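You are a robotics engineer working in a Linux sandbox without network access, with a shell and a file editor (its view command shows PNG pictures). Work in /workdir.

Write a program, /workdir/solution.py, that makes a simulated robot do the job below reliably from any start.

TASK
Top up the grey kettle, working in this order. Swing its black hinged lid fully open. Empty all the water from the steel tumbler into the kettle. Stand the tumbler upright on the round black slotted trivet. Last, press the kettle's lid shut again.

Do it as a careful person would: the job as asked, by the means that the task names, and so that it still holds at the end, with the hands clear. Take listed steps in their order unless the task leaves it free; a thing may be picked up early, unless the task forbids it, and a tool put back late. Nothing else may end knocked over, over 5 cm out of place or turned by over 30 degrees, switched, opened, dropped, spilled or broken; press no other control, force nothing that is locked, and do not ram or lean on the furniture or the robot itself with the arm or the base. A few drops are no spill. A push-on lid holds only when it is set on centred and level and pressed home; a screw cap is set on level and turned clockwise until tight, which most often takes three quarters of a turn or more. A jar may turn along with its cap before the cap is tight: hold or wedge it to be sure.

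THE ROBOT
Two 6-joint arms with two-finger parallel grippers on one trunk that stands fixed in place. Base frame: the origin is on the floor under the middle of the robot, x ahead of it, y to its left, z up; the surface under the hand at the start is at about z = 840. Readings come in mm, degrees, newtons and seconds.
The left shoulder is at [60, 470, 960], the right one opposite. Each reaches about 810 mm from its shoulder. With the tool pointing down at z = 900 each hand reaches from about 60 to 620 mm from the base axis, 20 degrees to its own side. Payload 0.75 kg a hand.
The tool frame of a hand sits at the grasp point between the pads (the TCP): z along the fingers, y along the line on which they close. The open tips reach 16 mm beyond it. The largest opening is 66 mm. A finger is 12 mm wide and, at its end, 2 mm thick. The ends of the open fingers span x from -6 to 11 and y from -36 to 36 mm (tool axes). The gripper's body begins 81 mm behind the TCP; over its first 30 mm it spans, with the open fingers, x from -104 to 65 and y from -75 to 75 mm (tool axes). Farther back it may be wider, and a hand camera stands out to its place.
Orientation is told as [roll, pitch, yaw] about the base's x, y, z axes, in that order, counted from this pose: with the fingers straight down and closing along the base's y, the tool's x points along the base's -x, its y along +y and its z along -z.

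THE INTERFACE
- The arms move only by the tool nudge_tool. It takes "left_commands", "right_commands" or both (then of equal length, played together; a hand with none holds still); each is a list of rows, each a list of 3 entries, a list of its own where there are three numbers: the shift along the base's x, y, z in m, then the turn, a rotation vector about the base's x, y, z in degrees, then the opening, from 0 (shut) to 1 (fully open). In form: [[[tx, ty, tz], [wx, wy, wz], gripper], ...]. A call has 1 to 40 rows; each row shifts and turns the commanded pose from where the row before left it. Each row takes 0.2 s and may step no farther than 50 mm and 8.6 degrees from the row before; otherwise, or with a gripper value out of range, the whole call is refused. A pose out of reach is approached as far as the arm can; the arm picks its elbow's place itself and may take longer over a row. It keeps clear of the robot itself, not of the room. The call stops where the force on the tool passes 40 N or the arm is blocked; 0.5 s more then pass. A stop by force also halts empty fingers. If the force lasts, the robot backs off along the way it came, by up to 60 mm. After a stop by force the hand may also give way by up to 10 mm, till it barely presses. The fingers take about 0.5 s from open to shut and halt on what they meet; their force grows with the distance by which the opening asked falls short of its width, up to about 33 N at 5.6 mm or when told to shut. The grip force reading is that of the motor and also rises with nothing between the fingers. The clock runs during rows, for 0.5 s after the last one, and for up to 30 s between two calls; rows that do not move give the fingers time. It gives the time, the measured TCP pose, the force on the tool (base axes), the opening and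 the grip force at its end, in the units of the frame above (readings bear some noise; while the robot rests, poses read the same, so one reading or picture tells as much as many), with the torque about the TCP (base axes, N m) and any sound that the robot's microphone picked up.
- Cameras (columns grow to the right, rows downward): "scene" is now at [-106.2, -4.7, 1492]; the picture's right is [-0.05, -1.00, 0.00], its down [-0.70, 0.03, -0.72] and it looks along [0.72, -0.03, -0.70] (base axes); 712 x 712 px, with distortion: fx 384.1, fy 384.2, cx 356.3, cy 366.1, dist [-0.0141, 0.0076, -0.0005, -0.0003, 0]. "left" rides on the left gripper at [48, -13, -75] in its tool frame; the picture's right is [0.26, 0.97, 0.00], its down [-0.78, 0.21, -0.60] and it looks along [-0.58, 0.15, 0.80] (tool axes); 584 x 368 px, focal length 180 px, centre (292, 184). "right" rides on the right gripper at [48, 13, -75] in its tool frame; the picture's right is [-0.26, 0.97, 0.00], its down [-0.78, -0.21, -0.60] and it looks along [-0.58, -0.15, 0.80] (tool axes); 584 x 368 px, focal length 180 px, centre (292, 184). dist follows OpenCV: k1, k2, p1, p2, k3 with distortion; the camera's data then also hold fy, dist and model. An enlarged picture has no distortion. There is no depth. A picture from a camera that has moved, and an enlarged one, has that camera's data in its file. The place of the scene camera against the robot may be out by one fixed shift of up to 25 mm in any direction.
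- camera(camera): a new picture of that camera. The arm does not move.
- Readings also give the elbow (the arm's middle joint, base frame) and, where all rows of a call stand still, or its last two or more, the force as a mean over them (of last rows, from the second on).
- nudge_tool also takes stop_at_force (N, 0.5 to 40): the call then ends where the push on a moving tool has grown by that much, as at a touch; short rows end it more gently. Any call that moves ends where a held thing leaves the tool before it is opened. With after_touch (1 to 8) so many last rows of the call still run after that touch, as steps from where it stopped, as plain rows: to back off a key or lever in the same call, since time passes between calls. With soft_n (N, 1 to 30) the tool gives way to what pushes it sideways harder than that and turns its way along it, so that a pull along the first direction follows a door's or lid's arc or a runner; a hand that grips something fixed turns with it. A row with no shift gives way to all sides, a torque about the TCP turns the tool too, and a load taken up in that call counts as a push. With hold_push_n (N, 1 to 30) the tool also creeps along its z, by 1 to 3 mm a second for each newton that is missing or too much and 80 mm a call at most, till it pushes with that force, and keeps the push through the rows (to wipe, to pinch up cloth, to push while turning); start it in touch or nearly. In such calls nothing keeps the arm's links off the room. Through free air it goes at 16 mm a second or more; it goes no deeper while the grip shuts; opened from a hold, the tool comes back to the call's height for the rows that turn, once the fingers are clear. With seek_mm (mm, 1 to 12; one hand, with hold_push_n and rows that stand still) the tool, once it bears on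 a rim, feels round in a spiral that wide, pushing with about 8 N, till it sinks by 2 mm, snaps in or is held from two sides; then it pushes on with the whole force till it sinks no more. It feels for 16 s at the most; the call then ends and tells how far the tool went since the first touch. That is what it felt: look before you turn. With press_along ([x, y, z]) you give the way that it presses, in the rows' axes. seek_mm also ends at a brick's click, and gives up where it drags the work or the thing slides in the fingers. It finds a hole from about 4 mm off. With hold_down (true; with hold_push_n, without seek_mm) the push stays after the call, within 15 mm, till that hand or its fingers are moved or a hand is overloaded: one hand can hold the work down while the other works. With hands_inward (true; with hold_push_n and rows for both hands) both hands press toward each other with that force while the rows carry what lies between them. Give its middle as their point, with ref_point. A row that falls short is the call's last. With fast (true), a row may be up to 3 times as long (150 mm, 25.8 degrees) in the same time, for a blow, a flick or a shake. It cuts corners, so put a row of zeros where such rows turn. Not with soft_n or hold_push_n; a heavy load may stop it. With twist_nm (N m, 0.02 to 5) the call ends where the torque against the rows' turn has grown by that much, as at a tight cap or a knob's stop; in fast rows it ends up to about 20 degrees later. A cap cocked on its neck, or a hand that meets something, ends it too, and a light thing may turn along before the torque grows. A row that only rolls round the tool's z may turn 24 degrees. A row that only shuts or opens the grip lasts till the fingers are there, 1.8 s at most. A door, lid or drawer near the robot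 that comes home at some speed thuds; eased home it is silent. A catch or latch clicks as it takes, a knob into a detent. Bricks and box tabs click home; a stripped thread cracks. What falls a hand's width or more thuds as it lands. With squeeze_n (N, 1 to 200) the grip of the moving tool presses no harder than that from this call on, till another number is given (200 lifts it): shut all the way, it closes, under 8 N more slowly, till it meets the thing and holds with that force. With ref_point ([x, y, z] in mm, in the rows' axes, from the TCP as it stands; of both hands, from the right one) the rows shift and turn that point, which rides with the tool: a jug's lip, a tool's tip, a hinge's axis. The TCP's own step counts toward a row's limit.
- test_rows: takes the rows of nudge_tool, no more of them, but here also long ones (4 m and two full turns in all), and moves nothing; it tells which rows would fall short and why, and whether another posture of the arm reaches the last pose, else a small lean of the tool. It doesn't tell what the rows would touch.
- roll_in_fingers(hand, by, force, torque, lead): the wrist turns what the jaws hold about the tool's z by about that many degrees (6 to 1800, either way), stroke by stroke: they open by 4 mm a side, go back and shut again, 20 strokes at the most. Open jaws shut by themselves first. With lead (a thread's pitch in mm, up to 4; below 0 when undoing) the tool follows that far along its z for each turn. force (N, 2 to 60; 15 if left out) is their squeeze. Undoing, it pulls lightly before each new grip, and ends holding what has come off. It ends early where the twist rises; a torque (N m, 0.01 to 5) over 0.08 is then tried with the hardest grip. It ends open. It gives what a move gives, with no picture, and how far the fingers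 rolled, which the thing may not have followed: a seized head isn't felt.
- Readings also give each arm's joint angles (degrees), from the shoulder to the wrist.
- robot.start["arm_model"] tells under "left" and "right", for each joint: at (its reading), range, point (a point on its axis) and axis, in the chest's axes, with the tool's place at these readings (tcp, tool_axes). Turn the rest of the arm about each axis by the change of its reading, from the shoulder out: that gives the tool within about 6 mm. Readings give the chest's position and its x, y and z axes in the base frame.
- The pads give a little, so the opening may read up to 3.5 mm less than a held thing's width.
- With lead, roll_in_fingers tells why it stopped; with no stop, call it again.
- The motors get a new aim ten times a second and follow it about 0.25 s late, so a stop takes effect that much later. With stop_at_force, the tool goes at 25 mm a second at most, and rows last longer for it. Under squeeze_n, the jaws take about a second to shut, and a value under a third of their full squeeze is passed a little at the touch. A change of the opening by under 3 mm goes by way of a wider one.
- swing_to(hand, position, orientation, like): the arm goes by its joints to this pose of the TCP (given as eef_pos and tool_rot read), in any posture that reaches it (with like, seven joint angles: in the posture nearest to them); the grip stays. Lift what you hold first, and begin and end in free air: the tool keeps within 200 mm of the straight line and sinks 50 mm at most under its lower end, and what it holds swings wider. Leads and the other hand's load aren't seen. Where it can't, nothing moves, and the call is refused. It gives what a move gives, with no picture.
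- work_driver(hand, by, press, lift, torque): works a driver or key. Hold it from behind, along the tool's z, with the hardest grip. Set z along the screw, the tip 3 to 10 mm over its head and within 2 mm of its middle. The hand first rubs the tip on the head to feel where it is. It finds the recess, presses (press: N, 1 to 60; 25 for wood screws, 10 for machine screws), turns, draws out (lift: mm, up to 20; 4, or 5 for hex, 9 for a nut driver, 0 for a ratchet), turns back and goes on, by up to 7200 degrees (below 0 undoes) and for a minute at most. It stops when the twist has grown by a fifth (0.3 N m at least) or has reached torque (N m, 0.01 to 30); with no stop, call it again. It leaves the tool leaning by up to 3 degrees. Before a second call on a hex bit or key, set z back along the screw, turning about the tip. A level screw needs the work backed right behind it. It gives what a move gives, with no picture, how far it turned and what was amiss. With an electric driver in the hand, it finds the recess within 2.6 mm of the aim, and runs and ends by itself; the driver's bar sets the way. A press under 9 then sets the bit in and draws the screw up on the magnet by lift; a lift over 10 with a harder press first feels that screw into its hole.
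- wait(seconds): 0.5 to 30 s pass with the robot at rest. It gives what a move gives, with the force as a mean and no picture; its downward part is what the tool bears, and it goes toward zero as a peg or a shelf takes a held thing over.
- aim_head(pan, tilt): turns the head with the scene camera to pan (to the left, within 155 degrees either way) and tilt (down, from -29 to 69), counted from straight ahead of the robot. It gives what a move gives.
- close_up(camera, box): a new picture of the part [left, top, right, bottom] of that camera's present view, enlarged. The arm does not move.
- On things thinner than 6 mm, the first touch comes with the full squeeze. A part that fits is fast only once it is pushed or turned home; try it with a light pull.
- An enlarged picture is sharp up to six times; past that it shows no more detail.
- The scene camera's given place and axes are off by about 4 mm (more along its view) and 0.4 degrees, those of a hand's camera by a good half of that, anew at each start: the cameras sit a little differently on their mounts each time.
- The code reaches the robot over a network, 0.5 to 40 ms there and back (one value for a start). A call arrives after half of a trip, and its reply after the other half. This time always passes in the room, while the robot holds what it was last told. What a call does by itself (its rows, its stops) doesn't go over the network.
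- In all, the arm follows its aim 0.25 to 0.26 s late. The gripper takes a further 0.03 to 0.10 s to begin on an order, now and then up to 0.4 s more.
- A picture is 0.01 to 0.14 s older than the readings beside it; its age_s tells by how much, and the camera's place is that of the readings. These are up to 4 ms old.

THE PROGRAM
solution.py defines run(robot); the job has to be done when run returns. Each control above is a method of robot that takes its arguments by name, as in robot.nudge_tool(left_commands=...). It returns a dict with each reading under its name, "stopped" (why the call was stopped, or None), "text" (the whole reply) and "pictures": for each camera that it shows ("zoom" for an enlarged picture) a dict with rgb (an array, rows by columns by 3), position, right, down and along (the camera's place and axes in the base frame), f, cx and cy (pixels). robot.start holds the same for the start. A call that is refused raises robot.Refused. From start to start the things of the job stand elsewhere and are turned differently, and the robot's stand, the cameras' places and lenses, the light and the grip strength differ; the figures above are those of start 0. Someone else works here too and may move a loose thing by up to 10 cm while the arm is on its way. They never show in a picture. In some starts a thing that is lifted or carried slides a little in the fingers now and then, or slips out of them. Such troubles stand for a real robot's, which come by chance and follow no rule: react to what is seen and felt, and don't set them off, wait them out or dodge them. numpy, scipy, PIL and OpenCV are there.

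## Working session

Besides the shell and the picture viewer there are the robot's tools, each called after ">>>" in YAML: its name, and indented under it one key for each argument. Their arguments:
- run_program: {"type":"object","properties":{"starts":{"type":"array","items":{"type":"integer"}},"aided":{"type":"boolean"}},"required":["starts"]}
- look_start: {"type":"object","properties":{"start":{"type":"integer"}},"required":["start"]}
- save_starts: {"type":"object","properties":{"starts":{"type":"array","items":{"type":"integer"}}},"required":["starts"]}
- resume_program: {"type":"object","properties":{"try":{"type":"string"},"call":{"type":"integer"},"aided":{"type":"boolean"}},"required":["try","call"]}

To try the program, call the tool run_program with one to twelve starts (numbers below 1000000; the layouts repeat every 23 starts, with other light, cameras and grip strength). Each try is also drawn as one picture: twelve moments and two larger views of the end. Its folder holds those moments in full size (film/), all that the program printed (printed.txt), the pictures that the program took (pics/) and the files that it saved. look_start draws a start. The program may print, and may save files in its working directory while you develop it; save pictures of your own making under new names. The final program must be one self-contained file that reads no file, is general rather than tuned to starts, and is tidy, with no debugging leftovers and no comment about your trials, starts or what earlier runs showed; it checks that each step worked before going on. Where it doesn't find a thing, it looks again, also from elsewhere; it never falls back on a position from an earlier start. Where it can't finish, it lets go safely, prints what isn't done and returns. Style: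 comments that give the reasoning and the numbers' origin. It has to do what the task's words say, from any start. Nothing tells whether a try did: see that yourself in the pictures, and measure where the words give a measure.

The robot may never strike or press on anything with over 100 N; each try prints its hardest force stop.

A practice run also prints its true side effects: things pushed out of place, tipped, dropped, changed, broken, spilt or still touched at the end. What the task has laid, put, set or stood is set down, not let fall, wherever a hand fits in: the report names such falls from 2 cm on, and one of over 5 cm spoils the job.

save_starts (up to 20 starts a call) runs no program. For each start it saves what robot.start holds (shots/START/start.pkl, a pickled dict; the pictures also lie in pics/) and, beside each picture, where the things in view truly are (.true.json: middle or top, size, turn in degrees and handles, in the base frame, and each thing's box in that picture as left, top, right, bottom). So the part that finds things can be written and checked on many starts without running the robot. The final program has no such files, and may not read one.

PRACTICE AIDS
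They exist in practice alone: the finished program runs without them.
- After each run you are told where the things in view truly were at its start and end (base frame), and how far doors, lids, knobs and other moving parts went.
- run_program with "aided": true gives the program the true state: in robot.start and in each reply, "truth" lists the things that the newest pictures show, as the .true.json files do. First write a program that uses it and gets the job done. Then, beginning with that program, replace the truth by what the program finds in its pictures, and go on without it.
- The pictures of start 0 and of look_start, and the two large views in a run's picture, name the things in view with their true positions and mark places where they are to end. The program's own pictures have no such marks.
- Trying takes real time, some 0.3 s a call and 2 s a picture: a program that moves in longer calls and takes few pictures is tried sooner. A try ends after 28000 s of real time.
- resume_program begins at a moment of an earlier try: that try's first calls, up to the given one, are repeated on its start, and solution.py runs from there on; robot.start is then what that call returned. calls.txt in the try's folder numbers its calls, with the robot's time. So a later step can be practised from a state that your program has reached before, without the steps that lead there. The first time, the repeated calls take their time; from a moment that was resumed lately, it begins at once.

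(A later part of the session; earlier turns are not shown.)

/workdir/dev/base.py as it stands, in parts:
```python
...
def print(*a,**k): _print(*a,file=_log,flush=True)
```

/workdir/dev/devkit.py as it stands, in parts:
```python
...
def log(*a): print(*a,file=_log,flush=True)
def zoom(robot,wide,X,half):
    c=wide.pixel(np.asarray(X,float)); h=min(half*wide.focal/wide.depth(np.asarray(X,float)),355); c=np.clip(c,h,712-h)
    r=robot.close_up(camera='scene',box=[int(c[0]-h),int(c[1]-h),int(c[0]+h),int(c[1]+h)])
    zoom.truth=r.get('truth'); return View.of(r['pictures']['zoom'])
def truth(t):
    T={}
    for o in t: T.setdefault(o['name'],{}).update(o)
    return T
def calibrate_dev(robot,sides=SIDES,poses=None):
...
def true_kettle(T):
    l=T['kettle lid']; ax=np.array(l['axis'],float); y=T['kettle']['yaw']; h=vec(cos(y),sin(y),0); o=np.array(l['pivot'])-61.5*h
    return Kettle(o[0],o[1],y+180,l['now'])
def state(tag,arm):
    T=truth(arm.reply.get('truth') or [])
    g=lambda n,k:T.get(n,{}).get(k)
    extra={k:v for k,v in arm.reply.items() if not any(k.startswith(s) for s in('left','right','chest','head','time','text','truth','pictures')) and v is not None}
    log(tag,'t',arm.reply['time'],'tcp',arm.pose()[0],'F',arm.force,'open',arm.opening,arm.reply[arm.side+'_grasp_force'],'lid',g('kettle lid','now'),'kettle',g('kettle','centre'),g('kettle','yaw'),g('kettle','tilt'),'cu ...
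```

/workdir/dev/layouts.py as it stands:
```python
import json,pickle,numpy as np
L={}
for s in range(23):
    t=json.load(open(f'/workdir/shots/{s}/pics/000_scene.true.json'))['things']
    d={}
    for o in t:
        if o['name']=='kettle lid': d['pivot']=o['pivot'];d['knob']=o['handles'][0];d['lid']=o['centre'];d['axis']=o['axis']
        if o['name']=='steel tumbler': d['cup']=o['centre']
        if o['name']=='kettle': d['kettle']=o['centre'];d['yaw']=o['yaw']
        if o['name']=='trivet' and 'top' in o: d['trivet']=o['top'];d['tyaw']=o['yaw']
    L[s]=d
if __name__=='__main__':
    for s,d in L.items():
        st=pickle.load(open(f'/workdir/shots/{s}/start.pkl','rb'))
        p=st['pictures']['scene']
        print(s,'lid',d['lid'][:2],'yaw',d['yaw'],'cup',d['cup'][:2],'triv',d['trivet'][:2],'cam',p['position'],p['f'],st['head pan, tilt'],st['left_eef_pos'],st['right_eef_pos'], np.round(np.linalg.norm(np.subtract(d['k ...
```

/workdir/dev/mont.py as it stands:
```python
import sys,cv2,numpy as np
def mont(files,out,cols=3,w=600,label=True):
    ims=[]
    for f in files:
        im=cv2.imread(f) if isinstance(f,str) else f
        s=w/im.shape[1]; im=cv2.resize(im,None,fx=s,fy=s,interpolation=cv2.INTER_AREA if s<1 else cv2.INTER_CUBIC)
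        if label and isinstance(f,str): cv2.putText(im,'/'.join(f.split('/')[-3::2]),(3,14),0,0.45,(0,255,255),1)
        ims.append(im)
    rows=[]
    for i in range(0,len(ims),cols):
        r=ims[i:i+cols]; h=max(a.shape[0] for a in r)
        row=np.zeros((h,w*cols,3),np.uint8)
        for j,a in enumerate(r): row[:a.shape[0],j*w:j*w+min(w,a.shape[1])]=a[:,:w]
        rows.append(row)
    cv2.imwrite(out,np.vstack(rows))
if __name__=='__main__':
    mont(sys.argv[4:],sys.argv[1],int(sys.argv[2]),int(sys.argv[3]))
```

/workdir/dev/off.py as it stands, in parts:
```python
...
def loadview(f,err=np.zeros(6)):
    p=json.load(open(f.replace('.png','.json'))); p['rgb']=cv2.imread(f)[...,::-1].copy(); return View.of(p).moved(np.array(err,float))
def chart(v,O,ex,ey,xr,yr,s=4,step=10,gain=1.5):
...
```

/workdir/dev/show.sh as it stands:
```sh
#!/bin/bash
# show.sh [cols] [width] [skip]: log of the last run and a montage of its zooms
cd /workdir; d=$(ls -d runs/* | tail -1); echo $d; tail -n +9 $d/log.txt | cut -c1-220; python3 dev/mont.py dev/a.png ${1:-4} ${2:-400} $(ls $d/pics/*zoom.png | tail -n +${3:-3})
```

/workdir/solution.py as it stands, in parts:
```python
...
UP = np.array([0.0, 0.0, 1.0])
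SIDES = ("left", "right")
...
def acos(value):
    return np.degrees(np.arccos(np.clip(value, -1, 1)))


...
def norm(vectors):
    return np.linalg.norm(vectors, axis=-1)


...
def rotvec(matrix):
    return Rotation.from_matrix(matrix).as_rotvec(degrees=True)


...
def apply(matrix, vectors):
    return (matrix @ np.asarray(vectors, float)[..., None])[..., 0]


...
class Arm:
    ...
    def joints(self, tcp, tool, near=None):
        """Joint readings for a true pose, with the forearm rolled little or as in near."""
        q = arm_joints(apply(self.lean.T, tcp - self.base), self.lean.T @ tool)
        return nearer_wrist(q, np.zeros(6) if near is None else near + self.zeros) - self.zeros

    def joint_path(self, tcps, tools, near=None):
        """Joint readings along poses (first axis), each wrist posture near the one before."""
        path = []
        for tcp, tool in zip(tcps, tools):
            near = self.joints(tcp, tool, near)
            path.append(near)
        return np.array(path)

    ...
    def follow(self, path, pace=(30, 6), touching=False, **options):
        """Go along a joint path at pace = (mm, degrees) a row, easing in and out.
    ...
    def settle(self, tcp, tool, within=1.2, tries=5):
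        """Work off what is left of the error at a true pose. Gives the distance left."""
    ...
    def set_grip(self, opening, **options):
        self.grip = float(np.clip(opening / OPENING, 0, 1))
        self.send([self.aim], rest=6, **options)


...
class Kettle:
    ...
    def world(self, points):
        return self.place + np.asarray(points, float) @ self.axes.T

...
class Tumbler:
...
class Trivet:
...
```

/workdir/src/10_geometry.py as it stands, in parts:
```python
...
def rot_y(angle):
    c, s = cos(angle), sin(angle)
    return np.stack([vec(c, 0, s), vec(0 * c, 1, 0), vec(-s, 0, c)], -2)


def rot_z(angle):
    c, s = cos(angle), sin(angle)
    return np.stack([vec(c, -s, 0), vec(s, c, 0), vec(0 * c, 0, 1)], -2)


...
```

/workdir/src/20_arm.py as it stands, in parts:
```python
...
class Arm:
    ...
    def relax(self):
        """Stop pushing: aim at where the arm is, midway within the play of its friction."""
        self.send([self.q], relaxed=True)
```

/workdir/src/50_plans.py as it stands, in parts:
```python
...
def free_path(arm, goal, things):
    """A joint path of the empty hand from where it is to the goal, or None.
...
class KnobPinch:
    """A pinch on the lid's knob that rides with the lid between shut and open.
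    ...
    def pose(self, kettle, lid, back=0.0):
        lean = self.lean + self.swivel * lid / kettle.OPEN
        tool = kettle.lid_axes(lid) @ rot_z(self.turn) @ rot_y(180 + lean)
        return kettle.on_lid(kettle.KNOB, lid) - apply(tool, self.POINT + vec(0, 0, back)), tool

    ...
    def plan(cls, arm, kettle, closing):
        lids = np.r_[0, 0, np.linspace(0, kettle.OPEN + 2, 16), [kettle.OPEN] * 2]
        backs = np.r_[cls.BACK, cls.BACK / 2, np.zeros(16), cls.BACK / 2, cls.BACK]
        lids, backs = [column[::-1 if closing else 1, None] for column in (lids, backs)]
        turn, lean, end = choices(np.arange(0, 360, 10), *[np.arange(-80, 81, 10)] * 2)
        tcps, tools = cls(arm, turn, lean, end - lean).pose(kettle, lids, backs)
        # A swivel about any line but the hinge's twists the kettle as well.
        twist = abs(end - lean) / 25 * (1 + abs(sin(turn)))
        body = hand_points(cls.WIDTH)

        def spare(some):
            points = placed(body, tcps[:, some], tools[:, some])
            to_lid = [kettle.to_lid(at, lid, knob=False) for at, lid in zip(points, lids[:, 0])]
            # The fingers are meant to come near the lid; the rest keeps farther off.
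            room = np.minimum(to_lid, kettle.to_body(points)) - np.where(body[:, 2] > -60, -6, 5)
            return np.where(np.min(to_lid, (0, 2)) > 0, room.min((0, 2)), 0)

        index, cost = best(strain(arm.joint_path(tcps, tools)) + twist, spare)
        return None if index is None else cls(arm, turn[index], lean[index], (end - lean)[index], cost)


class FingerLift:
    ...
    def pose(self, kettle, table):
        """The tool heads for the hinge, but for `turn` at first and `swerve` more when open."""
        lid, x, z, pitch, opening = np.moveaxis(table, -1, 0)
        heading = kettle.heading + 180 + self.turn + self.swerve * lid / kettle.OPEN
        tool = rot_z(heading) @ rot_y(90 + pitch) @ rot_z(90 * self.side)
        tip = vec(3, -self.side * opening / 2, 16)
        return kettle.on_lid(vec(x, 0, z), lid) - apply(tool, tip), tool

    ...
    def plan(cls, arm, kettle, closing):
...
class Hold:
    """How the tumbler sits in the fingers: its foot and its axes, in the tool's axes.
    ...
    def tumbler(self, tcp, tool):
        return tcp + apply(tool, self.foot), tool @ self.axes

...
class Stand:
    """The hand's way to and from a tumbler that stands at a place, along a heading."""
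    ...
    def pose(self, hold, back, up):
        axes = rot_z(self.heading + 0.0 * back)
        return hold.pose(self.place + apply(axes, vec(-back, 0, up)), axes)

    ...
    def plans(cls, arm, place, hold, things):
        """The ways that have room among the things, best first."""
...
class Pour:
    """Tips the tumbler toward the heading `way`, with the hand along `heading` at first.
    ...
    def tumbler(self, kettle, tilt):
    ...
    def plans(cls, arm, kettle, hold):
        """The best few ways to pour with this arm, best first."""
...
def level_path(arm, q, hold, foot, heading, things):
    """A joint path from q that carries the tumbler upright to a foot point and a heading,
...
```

```bash
cd /workdir && sed -i 's/        twist = abs(end - lean) \/ 25 \* (1 + abs(sin(turn)))$/        twist = abs(end - lean) \/ 25 * (1 + abs(sin(turn))) + (lean \/ 72) ** 6 + (end \/ 72) ** 6/' src/50_plans.py && cat >> dev/devkit.py <<'EOF'

class Spy:
    """Wraps the robot: logs stops, sounds and jumps of the things."""
    def __init__(s,robot): s.robot=robot; s.start=robot.start; s.Refused=robot.Refused; s.T=truth(robot.start.get('truth') or []); s.n=0; s.last=robot.start
    def __getattr__(s,name):
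        def call(**k):
            r=getattr(s.robot,name)(**k); s.n+=1; T=truth(r.get('truth') or [])
            if 'left_eef_pos' in r: s.last=r
            if r.get('stopped') or r.get('heard'): log('   !',s.n,name,r.get('stopped'),r.get('heard'),r.get('left_force'),r.get('right_force'))
            for n in ('kettle','steel tumbler','trivet'):
                if n in T and 'centre' in T[n] and 'centre' in s.T.get(n,{}):
                    d=np.subtract(T[n]['centre'],s.T[n]['centre']); near=min(norm(np.subtract(s.last[a+'_eef_pos'],T[n]['centre'])) for a in SIDES)
                    if norm(d)>3 and not(n=='steel tumbler' and near<45): log('   ! moved',s.n,name,n,d,'yaw',s.T[n]['yaw'],T[n]['yaw'],'nearest tcp',round(near),'t',r.get('time'))
            for n in T: s.T.setdefault(n,{}).update(T[n])
            return r
        return call
EOF
cat > dev/e8.py <<'EOF'
def run(robot):
    robot=Spy(robot)
    arms,cal,wide,T=calibrate_dev(robot); K=true_kettle(T); C=Tumbler(*T['steel tumbler']['centre'][:2]); V=Trivet(*T['trivet']['top'][:2])
    def go(arm,ps,**k): return arm.follow(arm.joint_path(*ps,near=arm.q),**k)
    def look(X,h=130): zoom(robot,wide,X,h)
    g=min(filter(None,[KnobPinch.plan(a,K,False) for a in arms]),key=lambda g:g.cost); arm=g.arm; log(vars(g))
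    arm.grip=46/66; arm.follow(free_path(arm,arm.joints(*g.pose(K,0,60)),[K,C,V]))
    go(arm,g.pose(K,np.zeros(3),np.array([40,20,15.])),pace=(15,4)); arm.settle(*g.pose(K,0,15)); go(arm,g.pose(K,np.zeros(2),np.array([7,0.])),pace=(6,4)); arm.settle(*g.pose(K,0)); state('at',arm)
    arm.set_grip(0,squeeze_n=6); state('grip',arm)
    tcp,tool=arm.pose(); t0,R0=g.pose(K,0); dp=R0.T@(tcp-t0); dR=R0.T@tool; log('offset',dp,rotvec(dR))
    def arc(a): t,R=g.pose(K,a); return t+apply(R,dp),R@dR
    go(arm,arc(np.linspace(0,78,14)),pace=(5,3)); state('78',arm)
    for a in (81,83): go(arm,arc(np.array([a*1.])),pace=(3,2),touching=True); state(a,arm); log('  err',arm.pose()[0]-arc(a)[0])
    arm.set_grip(46); state('rel',arm); go(arm,g.pose(K,np.full(3,83.),np.array([20,40,60.])),pace=(10,4)); state('back',arm)
    K=true_kettle(robot.T); arm.grip=1; arm.follow(free_path(arm,arm.home,[K,C,V])); look(K.world([0,0,200]),170)
    arm=arms[1]; H=Hold(); S=Stand.plans(arm,C.place,H,[K,V])[0]; P=Pour.plans(arm,K,H)[0]; log(vars(S),vars(P))
    arm.follow(free_path(arm,arm.joints(*S.pose(H,85,70)),[K,C,V])); go(arm,S.pose(H,np.array([78,70.]),np.array([35,4.])),pace=(15,4)); arm.settle(*S.pose(H,70,0)); state('pre',arm); look(C.place+50*UP,100); robot.camera(camera='right')
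    go(arm,S.pose(H,np.array([60,50,40.]),0),pace=(8,4)); arm.settle(*S.pose(H,40,0)); robot.camera(camera='right'); go(arm,S.pose(H,np.array([30,15,0.]),0),pace=(5,4)); state('in',arm); log(S.pose(H,0,0)[0]); look(C.place+50*UP,100); robot.camera(camera='right')
    arm.set_grip(0,squeeze_n=20); state('grip',arm); arm.load=0.2
    go(arm,S.pose(H,0,np.array([15,30,45.])),pace=(6,4)); state('up',arm); log(H.tumbler(*arm.pose())[0]); look(C.place+95*UP,100); robot.camera(camera='right')
    p,c=level_path(arm,arm.q,H,P.tumbler(K,0.)[0],P.heading,[K,V]); log(p[::6]); arm.follow(p,pace=(20,4)); state('over',arm); log(arm.q,H.tumbler(*arm.pose())[0],P.tumbler(K,0.)[0])
    last=0
    for t in (40,50,58,66,75,85,100,118):
        go(arm,H.pose(*P.tumbler(K,np.linspace(last,t,6))),pace=(12,3)); last=t; state(t,arm); f,A=H.tumbler(*arm.pose()); log('   ',arm.q,f+A@[0,0,48.5],acos(A[2,2])); look(K.world([0,0,230]),130)
    log(robot.T['steel tumbler'],robot.T['kettle']); arm.load=0.08
    go(arm,H.pose(*P.tumbler(K,np.linspace(118,0,20))),pace=(20,6)); state('level',arm); look(K.world([0,0,260]),130)
    D=Stand.plans(arm,V.place+18*UP,H,[K])[0]; p,c=level_path(arm,arm.q,H,D.place+45*UP,D.heading,[K,V]); arm.follow(p); arm.settle(*D.pose(H,0,45)); state('above',arm); look(V.place+100*UP)
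    for u in (10,4,0,-4,-8):
        go(arm,D.pose(H,0,np.array([u*1.])),pace=(5,4),touching=u<10); state(u,arm); log('   ',arm.pose()[0]-D.pose(H,0,u)[0])
    arm.relax(); state('relax',arm); arm.set_grip(66); arm.load=0; state('rel',arm); go(arm,D.pose(H,np.array([20,45,70,85.]),np.array([0,0,5,70.])),pace=(8,4)); state('off',arm); look(V.place+60*UP)
EOF
cat src/[12345]*.py dev/devkit.py dev/e8.py > solution.py; sed -i 's/tail -n +9 /tail -n +${4:-15} /' dev/show.sh
```

```text
(no output)
```

>>> run_program:
  starts: [4]
  aided: true

```text
start 4: the program crashed; ended at 112 s after 59 calls; force stops 0; side effects: tumbler is still touched; picture: runs/014_start4/film.png
truly, at the start (base frame, mm): kettle lid middle [464.0, 52.0, 1039.0], turned to -0.0 degrees (shut 0.0, open 82.0); steel tumbler middle [348.0, -244.0, 888.0], turned -30.0 degrees; kettle middle [469.0, 80.0, 938.0], turned 82.0 degrees; trivet top [526.0, -178.0, 858.0], turned -176.0 degrees
truly, at the end (base frame, mm): kettle lid middle [471.0, 102.0, 1096.0], turned to 82.0 degrees (shut 0.0, open 82.0); steel tumbler middle [349.0, -244.0, 889.0], turned -31.0 degrees; kettle middle [469.0, 80.0, 938.0], turned 82.0 degrees; trivet top [526.0, -178.0, 858.0], turned -176.0 degrees; trivet middle [526.0, -178.0, 849.0], turned -176.0 degrees; idli middle [689.0, -259.0, 858.0]; kettle switch middle [568.0, 90.0, 862.0], turned to 0.0 degrees (shut 0.0, open 14.0); idli middle [734.0, -328.0, 857.0]; muslin cloth middle [744.0, -257.0, 854.0]; small idli plate middle [746.0, -271.0, 862.0], turned -90.0 degrees; idli middle [758.0, -214.0, 858.0]; left steelware cupboard door middle [318.0, -376.0, 448.0], turned to 0.0 degrees (shut 0.0, open 108.0)
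truly, parts that move: kettle lid turns from 0 (shut) to 82 (open) degrees: -0 at the start, -0 to 82 on the way, 82 at the end; kettle switch turns from 0 (shut) to 14 (open) degrees: -0 at the start, -0 to -0 on the way, 0 at the end; top drawer slides from 0 (shut) to 465 (open) mm: 0 at the start, 0 to 0 on the way, 0 at the end; left steelware cupboard door turns from 0 (shut) to 108 (open) degrees: 0 at the start, 0 to 0 on the way, 0 at the end
Traceback (most recent call last):
  File "solution.py", line 996, in run
    go(arm,S.pose(H,0,np.array([15,30,45.])),pace=(6,4)); state('up',arm); log(H.tumbler(*arm.pose())[0]); look(C.place+95*UP,100); robot.camera(camera='right')
    ~~^^^^^^^^^^^^^^^^^^^^^^^^^^^^^^^^^^^^^^^^^^^^^^^^^^
  File "solution.py", line 980, in go
    def go(arm,ps,**k): return arm.follow(arm.joint_path(*ps,near=arm.q),**k)
                                          ~~~~~~~~~~~~~~^^^^^^^^^^^^^^^^
  File "solution.py", line 252, in joint_path
    near = self.joints(tcp, tool, near)
  File "solution.py", line 246, in joints
    return arm_joints(apply(self.lean.T, tcp - self.base), self.lean.T @ tool, roll) - self.zeros
           ~~~~~~~~~~^^^^^^^^^^^^^^^^^^^^^^^^^^^^^^^^^^^^^^^^^^^^^^^^^^^^^^^^^^^^^^^
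  File "solution.py", line 164, in arm_joints
    bend = (1 - m[..., 2, 2] ** 2) ** 2
                ~^^^^^^^^^^^
IndexError: too many indices for array: array is 1-dimensional, but 2 were indexed
```

```bash
/workdir/dev/show.sh 5 390
```

```text
runs/014_start4
{'arm': <<run_path>.Arm object at 0x7efc55fe52b0>, 'turn': np.float64(30.0), 'lean': np.float64(-40.0), 'swivel': np.float64(0.0), 'cost': np.float64(0.40638389650790646)}
at t 63.3 tcp [ 461.5   37.2 1068.2] F [ 9.5 -7.8 -1. ] open 46.0 0.1 lid -0.0 kettle [469.0, 80.0, 938.0] 81.0 0 cup [348.0, -244.0, 888.0] 0 {}
grip t 66.8 tcp [ 461.    37.6 1070.6] F [ 3.8 -2.5 -0.5] open 23.8 5.9 lid 0.3 kettle [469.0, 80.0, 938.0] 81.0 0 cup [348.0, -244.0, 888.0] 0 {}
offset [-1.1 -1.  -1.8] [-0.  -0.3  0.2]
78 t 73.4 tcp [ 474.7  123.9 1113.4] F [ 1.7 -1.9  5.2] open 23.8 7.3 lid 78.9 kettle [469.0, 80.0, 938.0] 81.0 0 cup [348.0, -244.0, 888.0] 0 {}
81 t 74.9 tcp [ 475.1  128.3 1112.4] F [ 0.6 -1.7  6.1] open 23.8 7.0 lid 82.0 kettle [469.0, 80.0, 938.0] 81.0 0 cup [348.0, -244.0, 888.0] 0 {}
  err [ 1.2 -1.5 -4.1]
83 t 76.3 tcp [ 474.8  130.  1112.3] F [ 2.1 -3.   5.7] open 23.8 6.9 lid 82.0 kettle [468.0, 81.0, 938.0] 82.0 0 cup [348.0, -244.0, 888.0] 0 {}
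  err [ 0.4 -2.5 -3.4]
rel t 78.4 tcp [ 474.2  130.3 1112.4] F [-1.6 -0.2  4.2] open 46.6 0.1 lid 82.0 kettle [469.0, 80.0, 938.0] 82.0 0 cup [348.0, -244.0, 888.0] 0 {}
back t 80.8 tcp [ 463.4  183.7 1092.6] F [13.6 -5.4 -7. ] open 46.6 0.0 lid 82.0 kettle [469.0, 80.0, 938.0] 82.0 0 cup [348.0, -244.0, 888.0] 0 {}
{'arm': <<run_path>.Arm object at 0x7efc55fcdbd0>, 'place': array([ 348., -244.,  840.]), 'heading': np.float64(74.24700922483215), 'cost': np.float64(0.7563301535468061)} {'arm': <<run_path>.Arm object at 0x7efc55fcdbd0
pre t 104.5 tcp [ 330.5 -304.   870.1] F [ -3.4   0.3 -10.1] open 65.9 0.1 lid 82.0 kettle [469.0, 80.0, 938.0] 82.0 0 cup [348.0, -244.0, 888.0] 0 {}
in t 109.5 tcp [ 349.5 -238.4  870.9] F [-10.   -4.7   5.5] open 65.9 0.0 lid 82.0 kettle [469.0, 80.0, 938.0] 82.0 0 cup [348.0, -244.0, 888.0] 0 {}
[ 349.9 -237.3  871. ]
grip t 112.1 tcp [ 350.  -238.2  869.5] F [-9.2 -2.2  3.7] open 53.4 19.4 lid 82.0 kettle [469.0, 80.0, 938.0] 82.0 0 cup [349.0, -244.0, 889.0] 0 {}
```

View /workdir/dev/a.png

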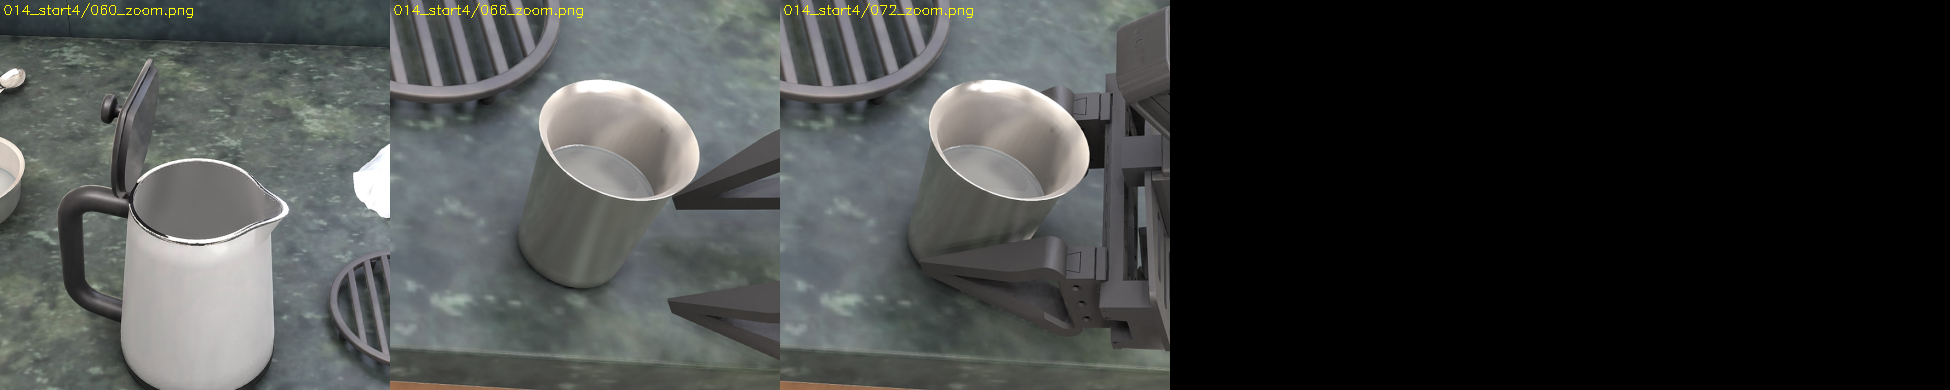

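```bash
cd /workdir && sed -i 's/axes = rot_z(self.heading + 0.0 \* back)/axes = rot_z(self.heading + 0.0 * (back + up))/' src/50_plans.py && cat src/[12345]*.py dev/devkit.py dev/e8.py > solution.py
```

```text
(no output)
```

>>> run_program:
  starts: [4]
  aided: true

```text
start 4: the program ran to its end; ended at 170 s after 99 calls; force stops 0; side effects: none; picture: runs/015_start4/film.png
truly, at the start (base frame, mm): kettle lid middle [464.0, 52.0, 1039.0], turned to -0.0 degrees (shut 0.0, open 82.0); steel tumbler middle [348.0, -244.0, 888.0], turned -30.0 degrees; kettle middle [469.0, 80.0, 938.0], turned 82.0 degrees; trivet top [526.0, -178.0, 858.0], turned -176.0 degrees
truly, at the end (base frame, mm): kettle lid middle [471.0, 102.0, 1096.0], turned to 81.9 degrees (shut 0.0, open 82.0); steel tumbler middle [526.0, -174.0, 906.0], turned -73.0 degrees; kettle middle [469.0, 80.0, 938.0], turned 82.0 degrees; trivet top [526.0, -178.0, 858.0], turned -176.0 degrees; trivet middle [526.0, -178.0, 849.0], turned -176.0 degrees; idli middle [689.0, -259.0, 858.0]; muslin cloth middle [744.0, -257.0, 854.0]; small idli plate middle [746.0, -271.0, 862.0], turned -90.0 degrees; idli middle [734.0, -328.0, 857.0]; idli middle [758.0, -214.0, 858.0]; kettle switch middle [568.0, 90.0, 862.0], turned to 0.0 degrees (shut 0.0, open 14.0); idli middle [804.0, -283.0, 857.0]; insulated casserole middle [707.0, -541.0, 895.0], turned -90.0 degrees
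truly, parts that move: kettle lid turns from 0 (shut) to 82 (open) degrees: -0 at the start, -0 to 82 on the way, 81.9 at the end; kettle switch turns from 0 (shut) to 14 (open) degrees: -0 at the start, -0 to -0 on the way, 0 at the end; top drawer slides from 0 (shut) to 465 (open) mm: 0 at the start, 0 to 0 on the way, 0 at the end; left steelware cupboard door turns from 0 (shut) to 108 (open) degrees: 0 at the start, 0 to 0 on the way, 0 at the end
```

```bash
/workdir/dev/show.sh 5 390 6 30
```

```text
runs/015_start4
grip t 116.3 tcp [ 350.1 -236.6  869.9] F [-6.2 -1.5  5.7] open 53.5 20.1 lid 82.0 kettle [469.0, 80.0, 938.0] 82.0 0 cup [349.0, -244.0, 889.0] 0 {}
up t 119.1 tcp [ 351.4 -237.5  917.2] F [ -1.4  -2.5 -12.9] open 53.5 20.3 lid 82.0 kettle [469.0, 80.0, 938.0] 82.0 0 cup [350.0, -245.0, 935.0] 0 {}
[ 349.4 -244.3  886.2]
[[  15.1    3.4  141.6   96.3   48.5 -137.1]
 [  15.1    3.4  141.6   96.3   48.5 -137.1]
 [  15.1    3.4  141.6   96.3   48.5 -137.1]
 [  23.9    8.   112.2   78.2   43.6 -103.2]
 [  29.    23.7   71.1   56.6   49.8  -69.5]
 [  33.8   19.1   78.3   51.8   36.4  -60.7]
 [  39.2   16.2   82.8   38.5   24.3  -42.7]
 [  40.6   20.6   76.2   35.5   25.9  -39.2]
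 [  42.    25.2   68.9   32.4   27.9  -35.7]
 [  42.    25.2   68.9   32.4   27.9  -35.7]
 [  42.    25.2   68.9   32.4   27.9  -35.7]]
over t 125.0 tcp [ 515.1   -0.9 1082.8] F [-16.9 -15.5  -6.9] open 53.5 20.5 lid 82.0 kettle [469.0, 80.0, 938.0] 82.0 0 cup [510.0, -5.0, 1101.0] 1 {}
[ 42.2  25.9  69.4  31.9  27.  -35.7] [ 511.5   -7.1 1051.8] [ 510.5   -8.6 1061. ]
40 t 129.1 tcp [ 526.8  -15.  1082.1] F [2.9 1.7 6.2] open 53.5 19.1 lid 82.0 kettle [469.0, 80.0, 938.0] 82.0 0 cup [512.0, -10.0, 1098.0] 40 {}
    [ 48.1  25.5  68.8 -20.6  27.2 -20.3] [ 515.2  -12.8 1096.7] 39.83299526847752
50 t 131.1 tcp [ 528.1  -18.  1076.3] F [-1.6 -1.8  1.1] open 53.5 19.1 lid 82.0 kettle [469.0, 80.0, 938.0] 82.0 0 cup [511.0, -11.0, 1090.0] 50 {}
    [ 50.   25.7  71.  -38.2  27.1 -11.7] [ 514.7  -14.  1088.9] 50.10823894127157
58 t 132.9 tcp [ 528.2  -16.7 1078.5] F [-0.6 -2.6  1.5] open 53.5 19.5 lid 82.0 kettle [469.0, 80.0, 938.0] 82.0 0 cup [511.0, -9.0, 1090.0] 58 {}
    [ 51.5  26.2  71.  -48.3  28.7  -8.7] [ 513.6  -11.5 1089.3] 57.77171910453142
66 t 134.7 tcp [ 529.   -17.3 1079.4] F [-0.9 -4.8  0.9] open 53.5 19.5 lid 82.0 kettle [469.0, 80.0, 938.0] 82.0 0 cup [510.0, -8.0, 1089.0] 66 {}
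    [ 52.7  26.7  71.6 -57.9  30.5  -6.2] [ 513.5  -11.2 1088.3] 65.55978810378748
75 t 136.6 tcp [ 527.3  -14.6 1088. ] F [3.2 3.  4.9] open 53.4 19.3 lid 82.0 kettle [469.0, 80.0, 938.0] 82.0 0 cup [507.0, -5.0, 1094.0] 76 {}
    [ 54.6  27.3  71.7 -69.7  33.3  -3.6] [ 510.8   -7.6 1094.1] 75.5488023433479
85 t 138.6 tcp [ 523.9  -12.9 1091. ] F [-0.3 -2.8  3.9] open 53.2 18.9 lid 82.0 kettle [469.0, 80.0, 938.0] 82.0 0 cup [503.0, -2.0, 1094.0] 85 {}
    [ 56.2  28.2  72.  -78.1  37.   -3.7] [ 507.    -5.2 1094.4] 84.78968426183954
100 t 141.0 tcp [ 514.1   -2.2 1109.3] F [ -7.1 -12.8  -0.3] open 53.2 18.9 lid 81.9 kettle [469.0, 80.0, 938.0] 82.0 0 cup [493.0, 9.0, 1107.0] 100 {}
    [ 59.   29.6  71.3 -90.3  42.3  -6.4] [ 497.     5.6 1108.1] 99.91869838411219
118 t 143.6 tcp [ 501.4   11.4 1119.8] F [ -7.4 -15.8  -1.1] open 53.2 18.7 lid 81.9 kettle [469.0, 80.0, 938.0] 82.0 0 cup [481.0, 22.0, 1112.0] 118 {}
    [  61.6   32.    71.4 -103.8   48.2  -10.7] [ 485.2   18.3 1113.2] 118.01743719448403
{'name': 'steel tumbler', 'centre': [481.0, 22.0, 1112.0], 'size': [76.0, 76.0, 97.0], 'yaw': 135.0, 'tilt': 118, 'foot_top_z': [1055.0, 1168.0]} {'name': 'kettle', 'centre': [469.0, 80.0, 938.0], 'size': [219.0, 156.0, 
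level t 148.8 tcp [ 513.3   -2.7 1091.4] F [-1.2 -0.1  3.3] open 53.2 19.1 lid 81.9 kettle [469.0, 80.0, 938.0] 82.0 0 cup [508.0, -7.0, 1110.0] 1 {}
above t 155.3 tcp [ 532.1 -174.   933.1] F [-10.5  -5.7   1.5] open 53.2 18.7 lid 81.9 kettle [469.0, 80.0, 938.0] 82.0 0 cup [525.0, -176.0, 952.0] 0 {}
10 t 157.9 tcp [ 533.8 -172.9  902.7] F [4.6 2.  5. ] open 53.2 19.0 lid 81.9 kettle [469.0, 80.0, 938.0] 82.0 0 cup [526.0, -175.0, 922.0] 1 {}
    [1.9 1.3 3.7]
4 t 159.2 tcp [ 532.6 -172.2  894.9] F [2.1 0.8 4.4] open 53.2 18.9 lid 81.9 kettle [469.0, 80.0, 938.0] 82.0 0 cup [525.0, -175.0, 914.0] 1 {}
    [0.6 2.  1.9]
0 t 160.4 tcp [ 532.4 -172.6  890.7] F [1.8 1.6 4.9] open 53.2 18.8 lid 81.9 kettle [469.0, 80.0, 938.0] 82.0 0 cup [525.0, -175.0, 910.0] 1 {}
    [0.4 1.7 1.7]
-4 t 161.5 tcp [ 532.6 -172.5  887.9] F [4.5 2.  5.1] open 53.2 19.4 lid 81.9 kettle [469.0, 80.0, 938.0] 82.0 0 cup [525.0, -175.0, 907.0] 1 {}
    [0.7 1.7 2.9]
-8 t 162.6 tcp [ 533.1 -172.2  887.5] F [2.6 1.1 7.6] open 53.2 18.7 lid 81.9 kettle [469.0, 80.0, 938.0] 82.0 0 cup [526.0, -174.0, 907.0] 0 {}
    [1.2 2.1 6.5]
relax t 163.6 tcp [ 533.  -172.4  887.5] F [-1.2 -2.5 -5.5] open 53.2 18.8 lid 81.9 kettle [469.0, 80.0, 938.0] 82.0 0 cup [526.0, -174.0, 907.0] 0 {}
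rel t 165.7 tcp [ 533.4 -172.3  888.2] F [ 1.1 -1.9 -6.1] open 65.9 0.0 lid 81.9 kettle [469.0, 80.0, 938.0] 82.0 0 cup [526.0, -174.0, 906.0] 0 {}
off t 170.5 tcp [ 462.5 -217.8  967.7] F [11.6  7.7 -6.2] open 65.9 0.0 lid 81.9 kettle [469.0, 80.0, 938.0] 82.0 0 cup [526.0, -174.0, 906.0] 0 {}
```

View /workdir/dev/a.png

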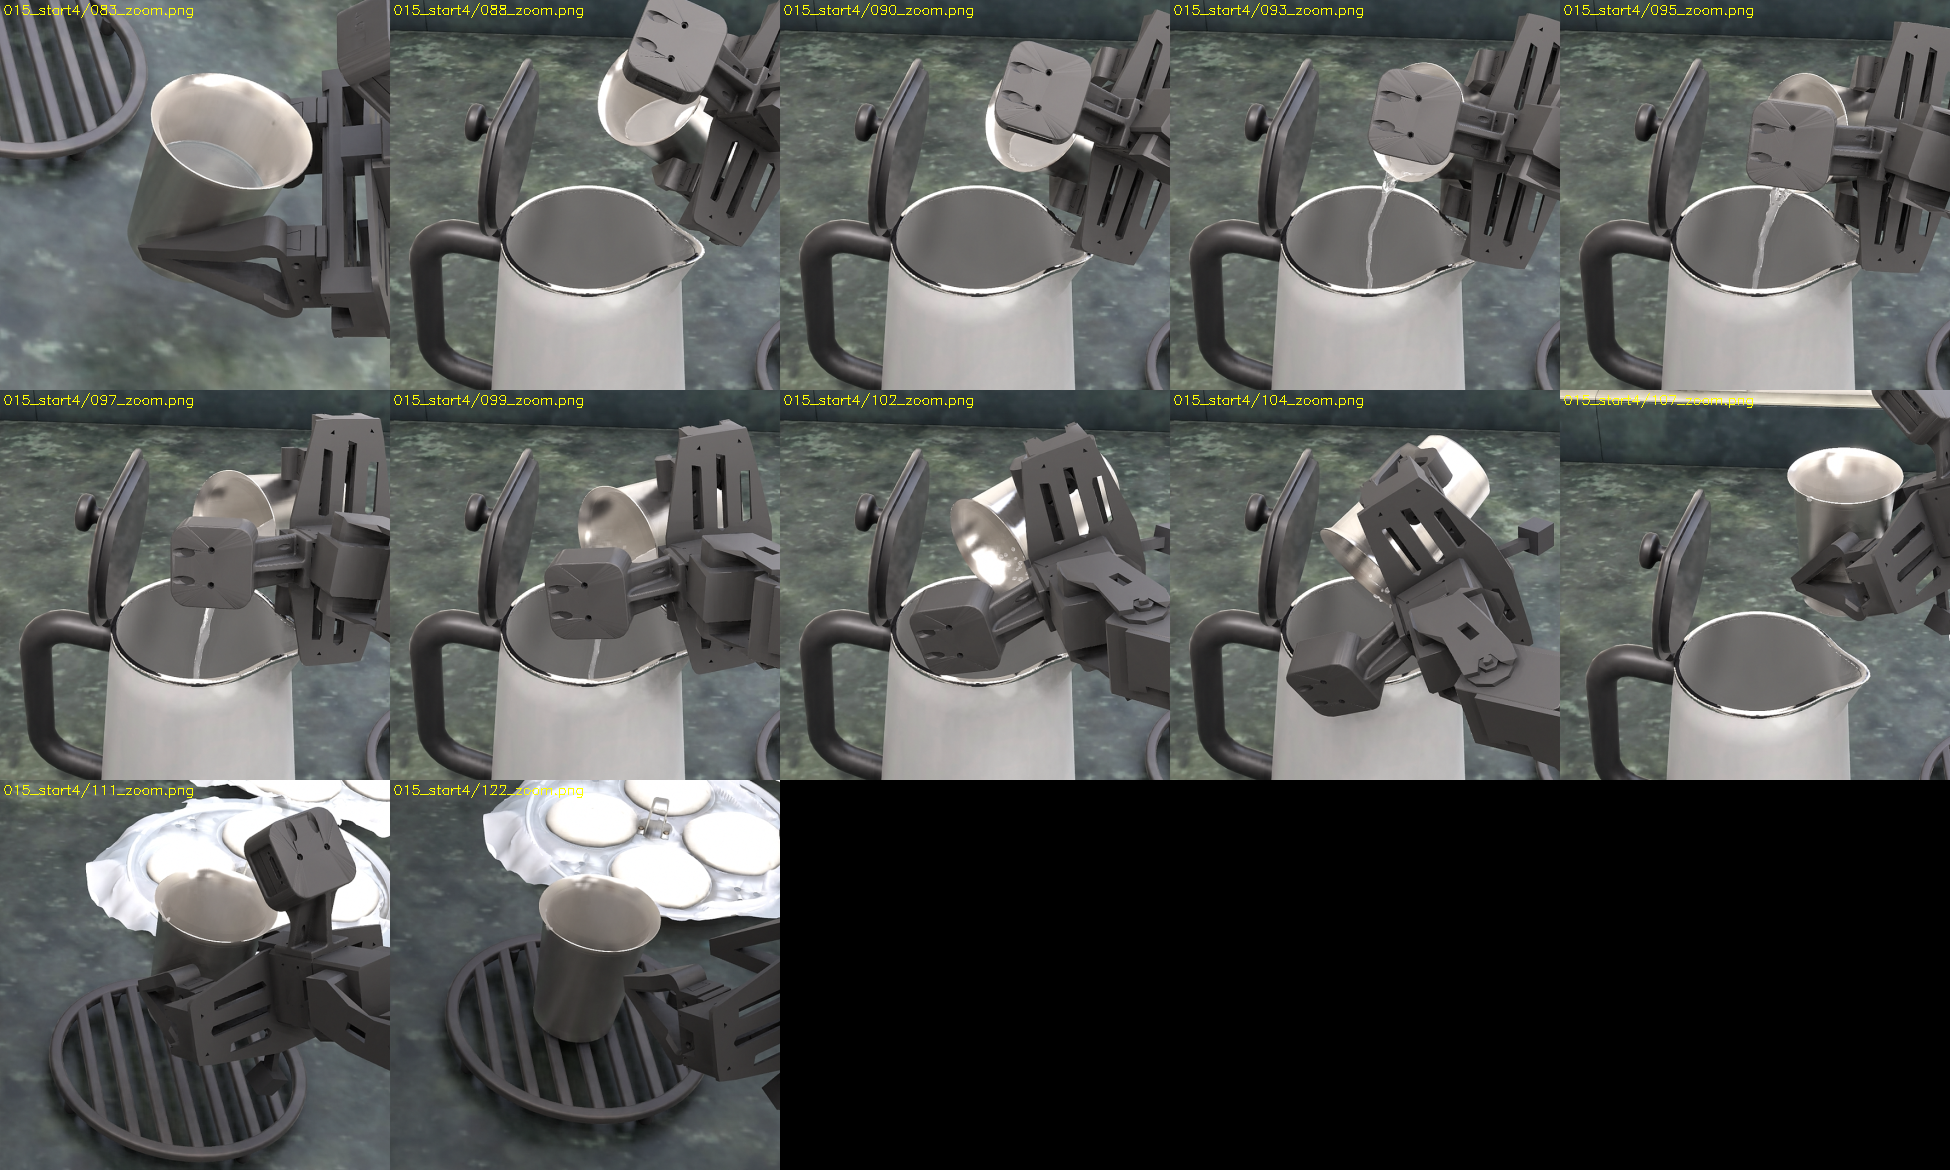

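```bash
cd /workdir && sed -n 13,14p runs/015_start4/log.txt; grep -o "'heading.*" runs/015_start4/log.txt | head; cat > dev/p2.py <<'EOF'
exec(open('/workdir/dev/off.py').read())
import re
txt=open('runs/015_start4/log.txt').read().split('\n'); e=eval(txt[13])[:6]
way=float(re.search(r"'way': np.float64\(([-\d.]+)",'\n'.join(txt)).group(1)); print(way)
ims=[]
for n,c,t in ((93,(511,-9,1090),58),(95,(510,-8,1089),66),(97,(507,-5,1094),76),(99,(503,-2,1094),85)):
    v=loadview(f'runs/015_start4/pics/{n:03d}_zoom.png',e); A=rot_z(way)@rot_y(float(t)); lip=np.array(c)+A@[38,0,48.5]; print(lip)
    ims.append(chart(v,lip,rot_z(way)[:,0],UP,(-40,70),(-140,30),4,gain=1.1))
cv2.imwrite('dev/a.png',np.hstack(ims))
EOF
python3 dev/p2.py
```

```text
misfit 0.061742691671156535 1.7848138809204102
[1.15, 1.04, -6.49, 0.34, -0.23, -0.75, -1.03, 0.04, -0.06, 1.27, -1.65, 2.32, 0.13, -0.01, -0.2, -0.91, -0.05, 2.47, -1.61, -5.6, -0.12, 0.11, 0.02, -0.73, -0.37, -0.06, 0.52, 1.49, -2.73, 0.2, 0.52, 0.19, 0.9, 0.18, 2.5, -1.74, -1.85, -0.14, 0.2, 0.0]
'heading': np.float64(74.19612404642072), 'cost': np.float64(0.7557302602992041)} {'arm': <<run_path>.Arm object at 0x7f277c9ed090>, 'heading': np.float64(59.1451294110369), 'way': np.float64(134.1451294110369), 'beside': np.float64(0.0), 'cost': np.float64(2.165860462231027)}
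134.1451294110369
[ 468.3   35.  1083.5]
[ 468.4   34.9 1074. ]
[ 467.8   35.4 1068.9]
[ 467.    35.  1060.4]
```

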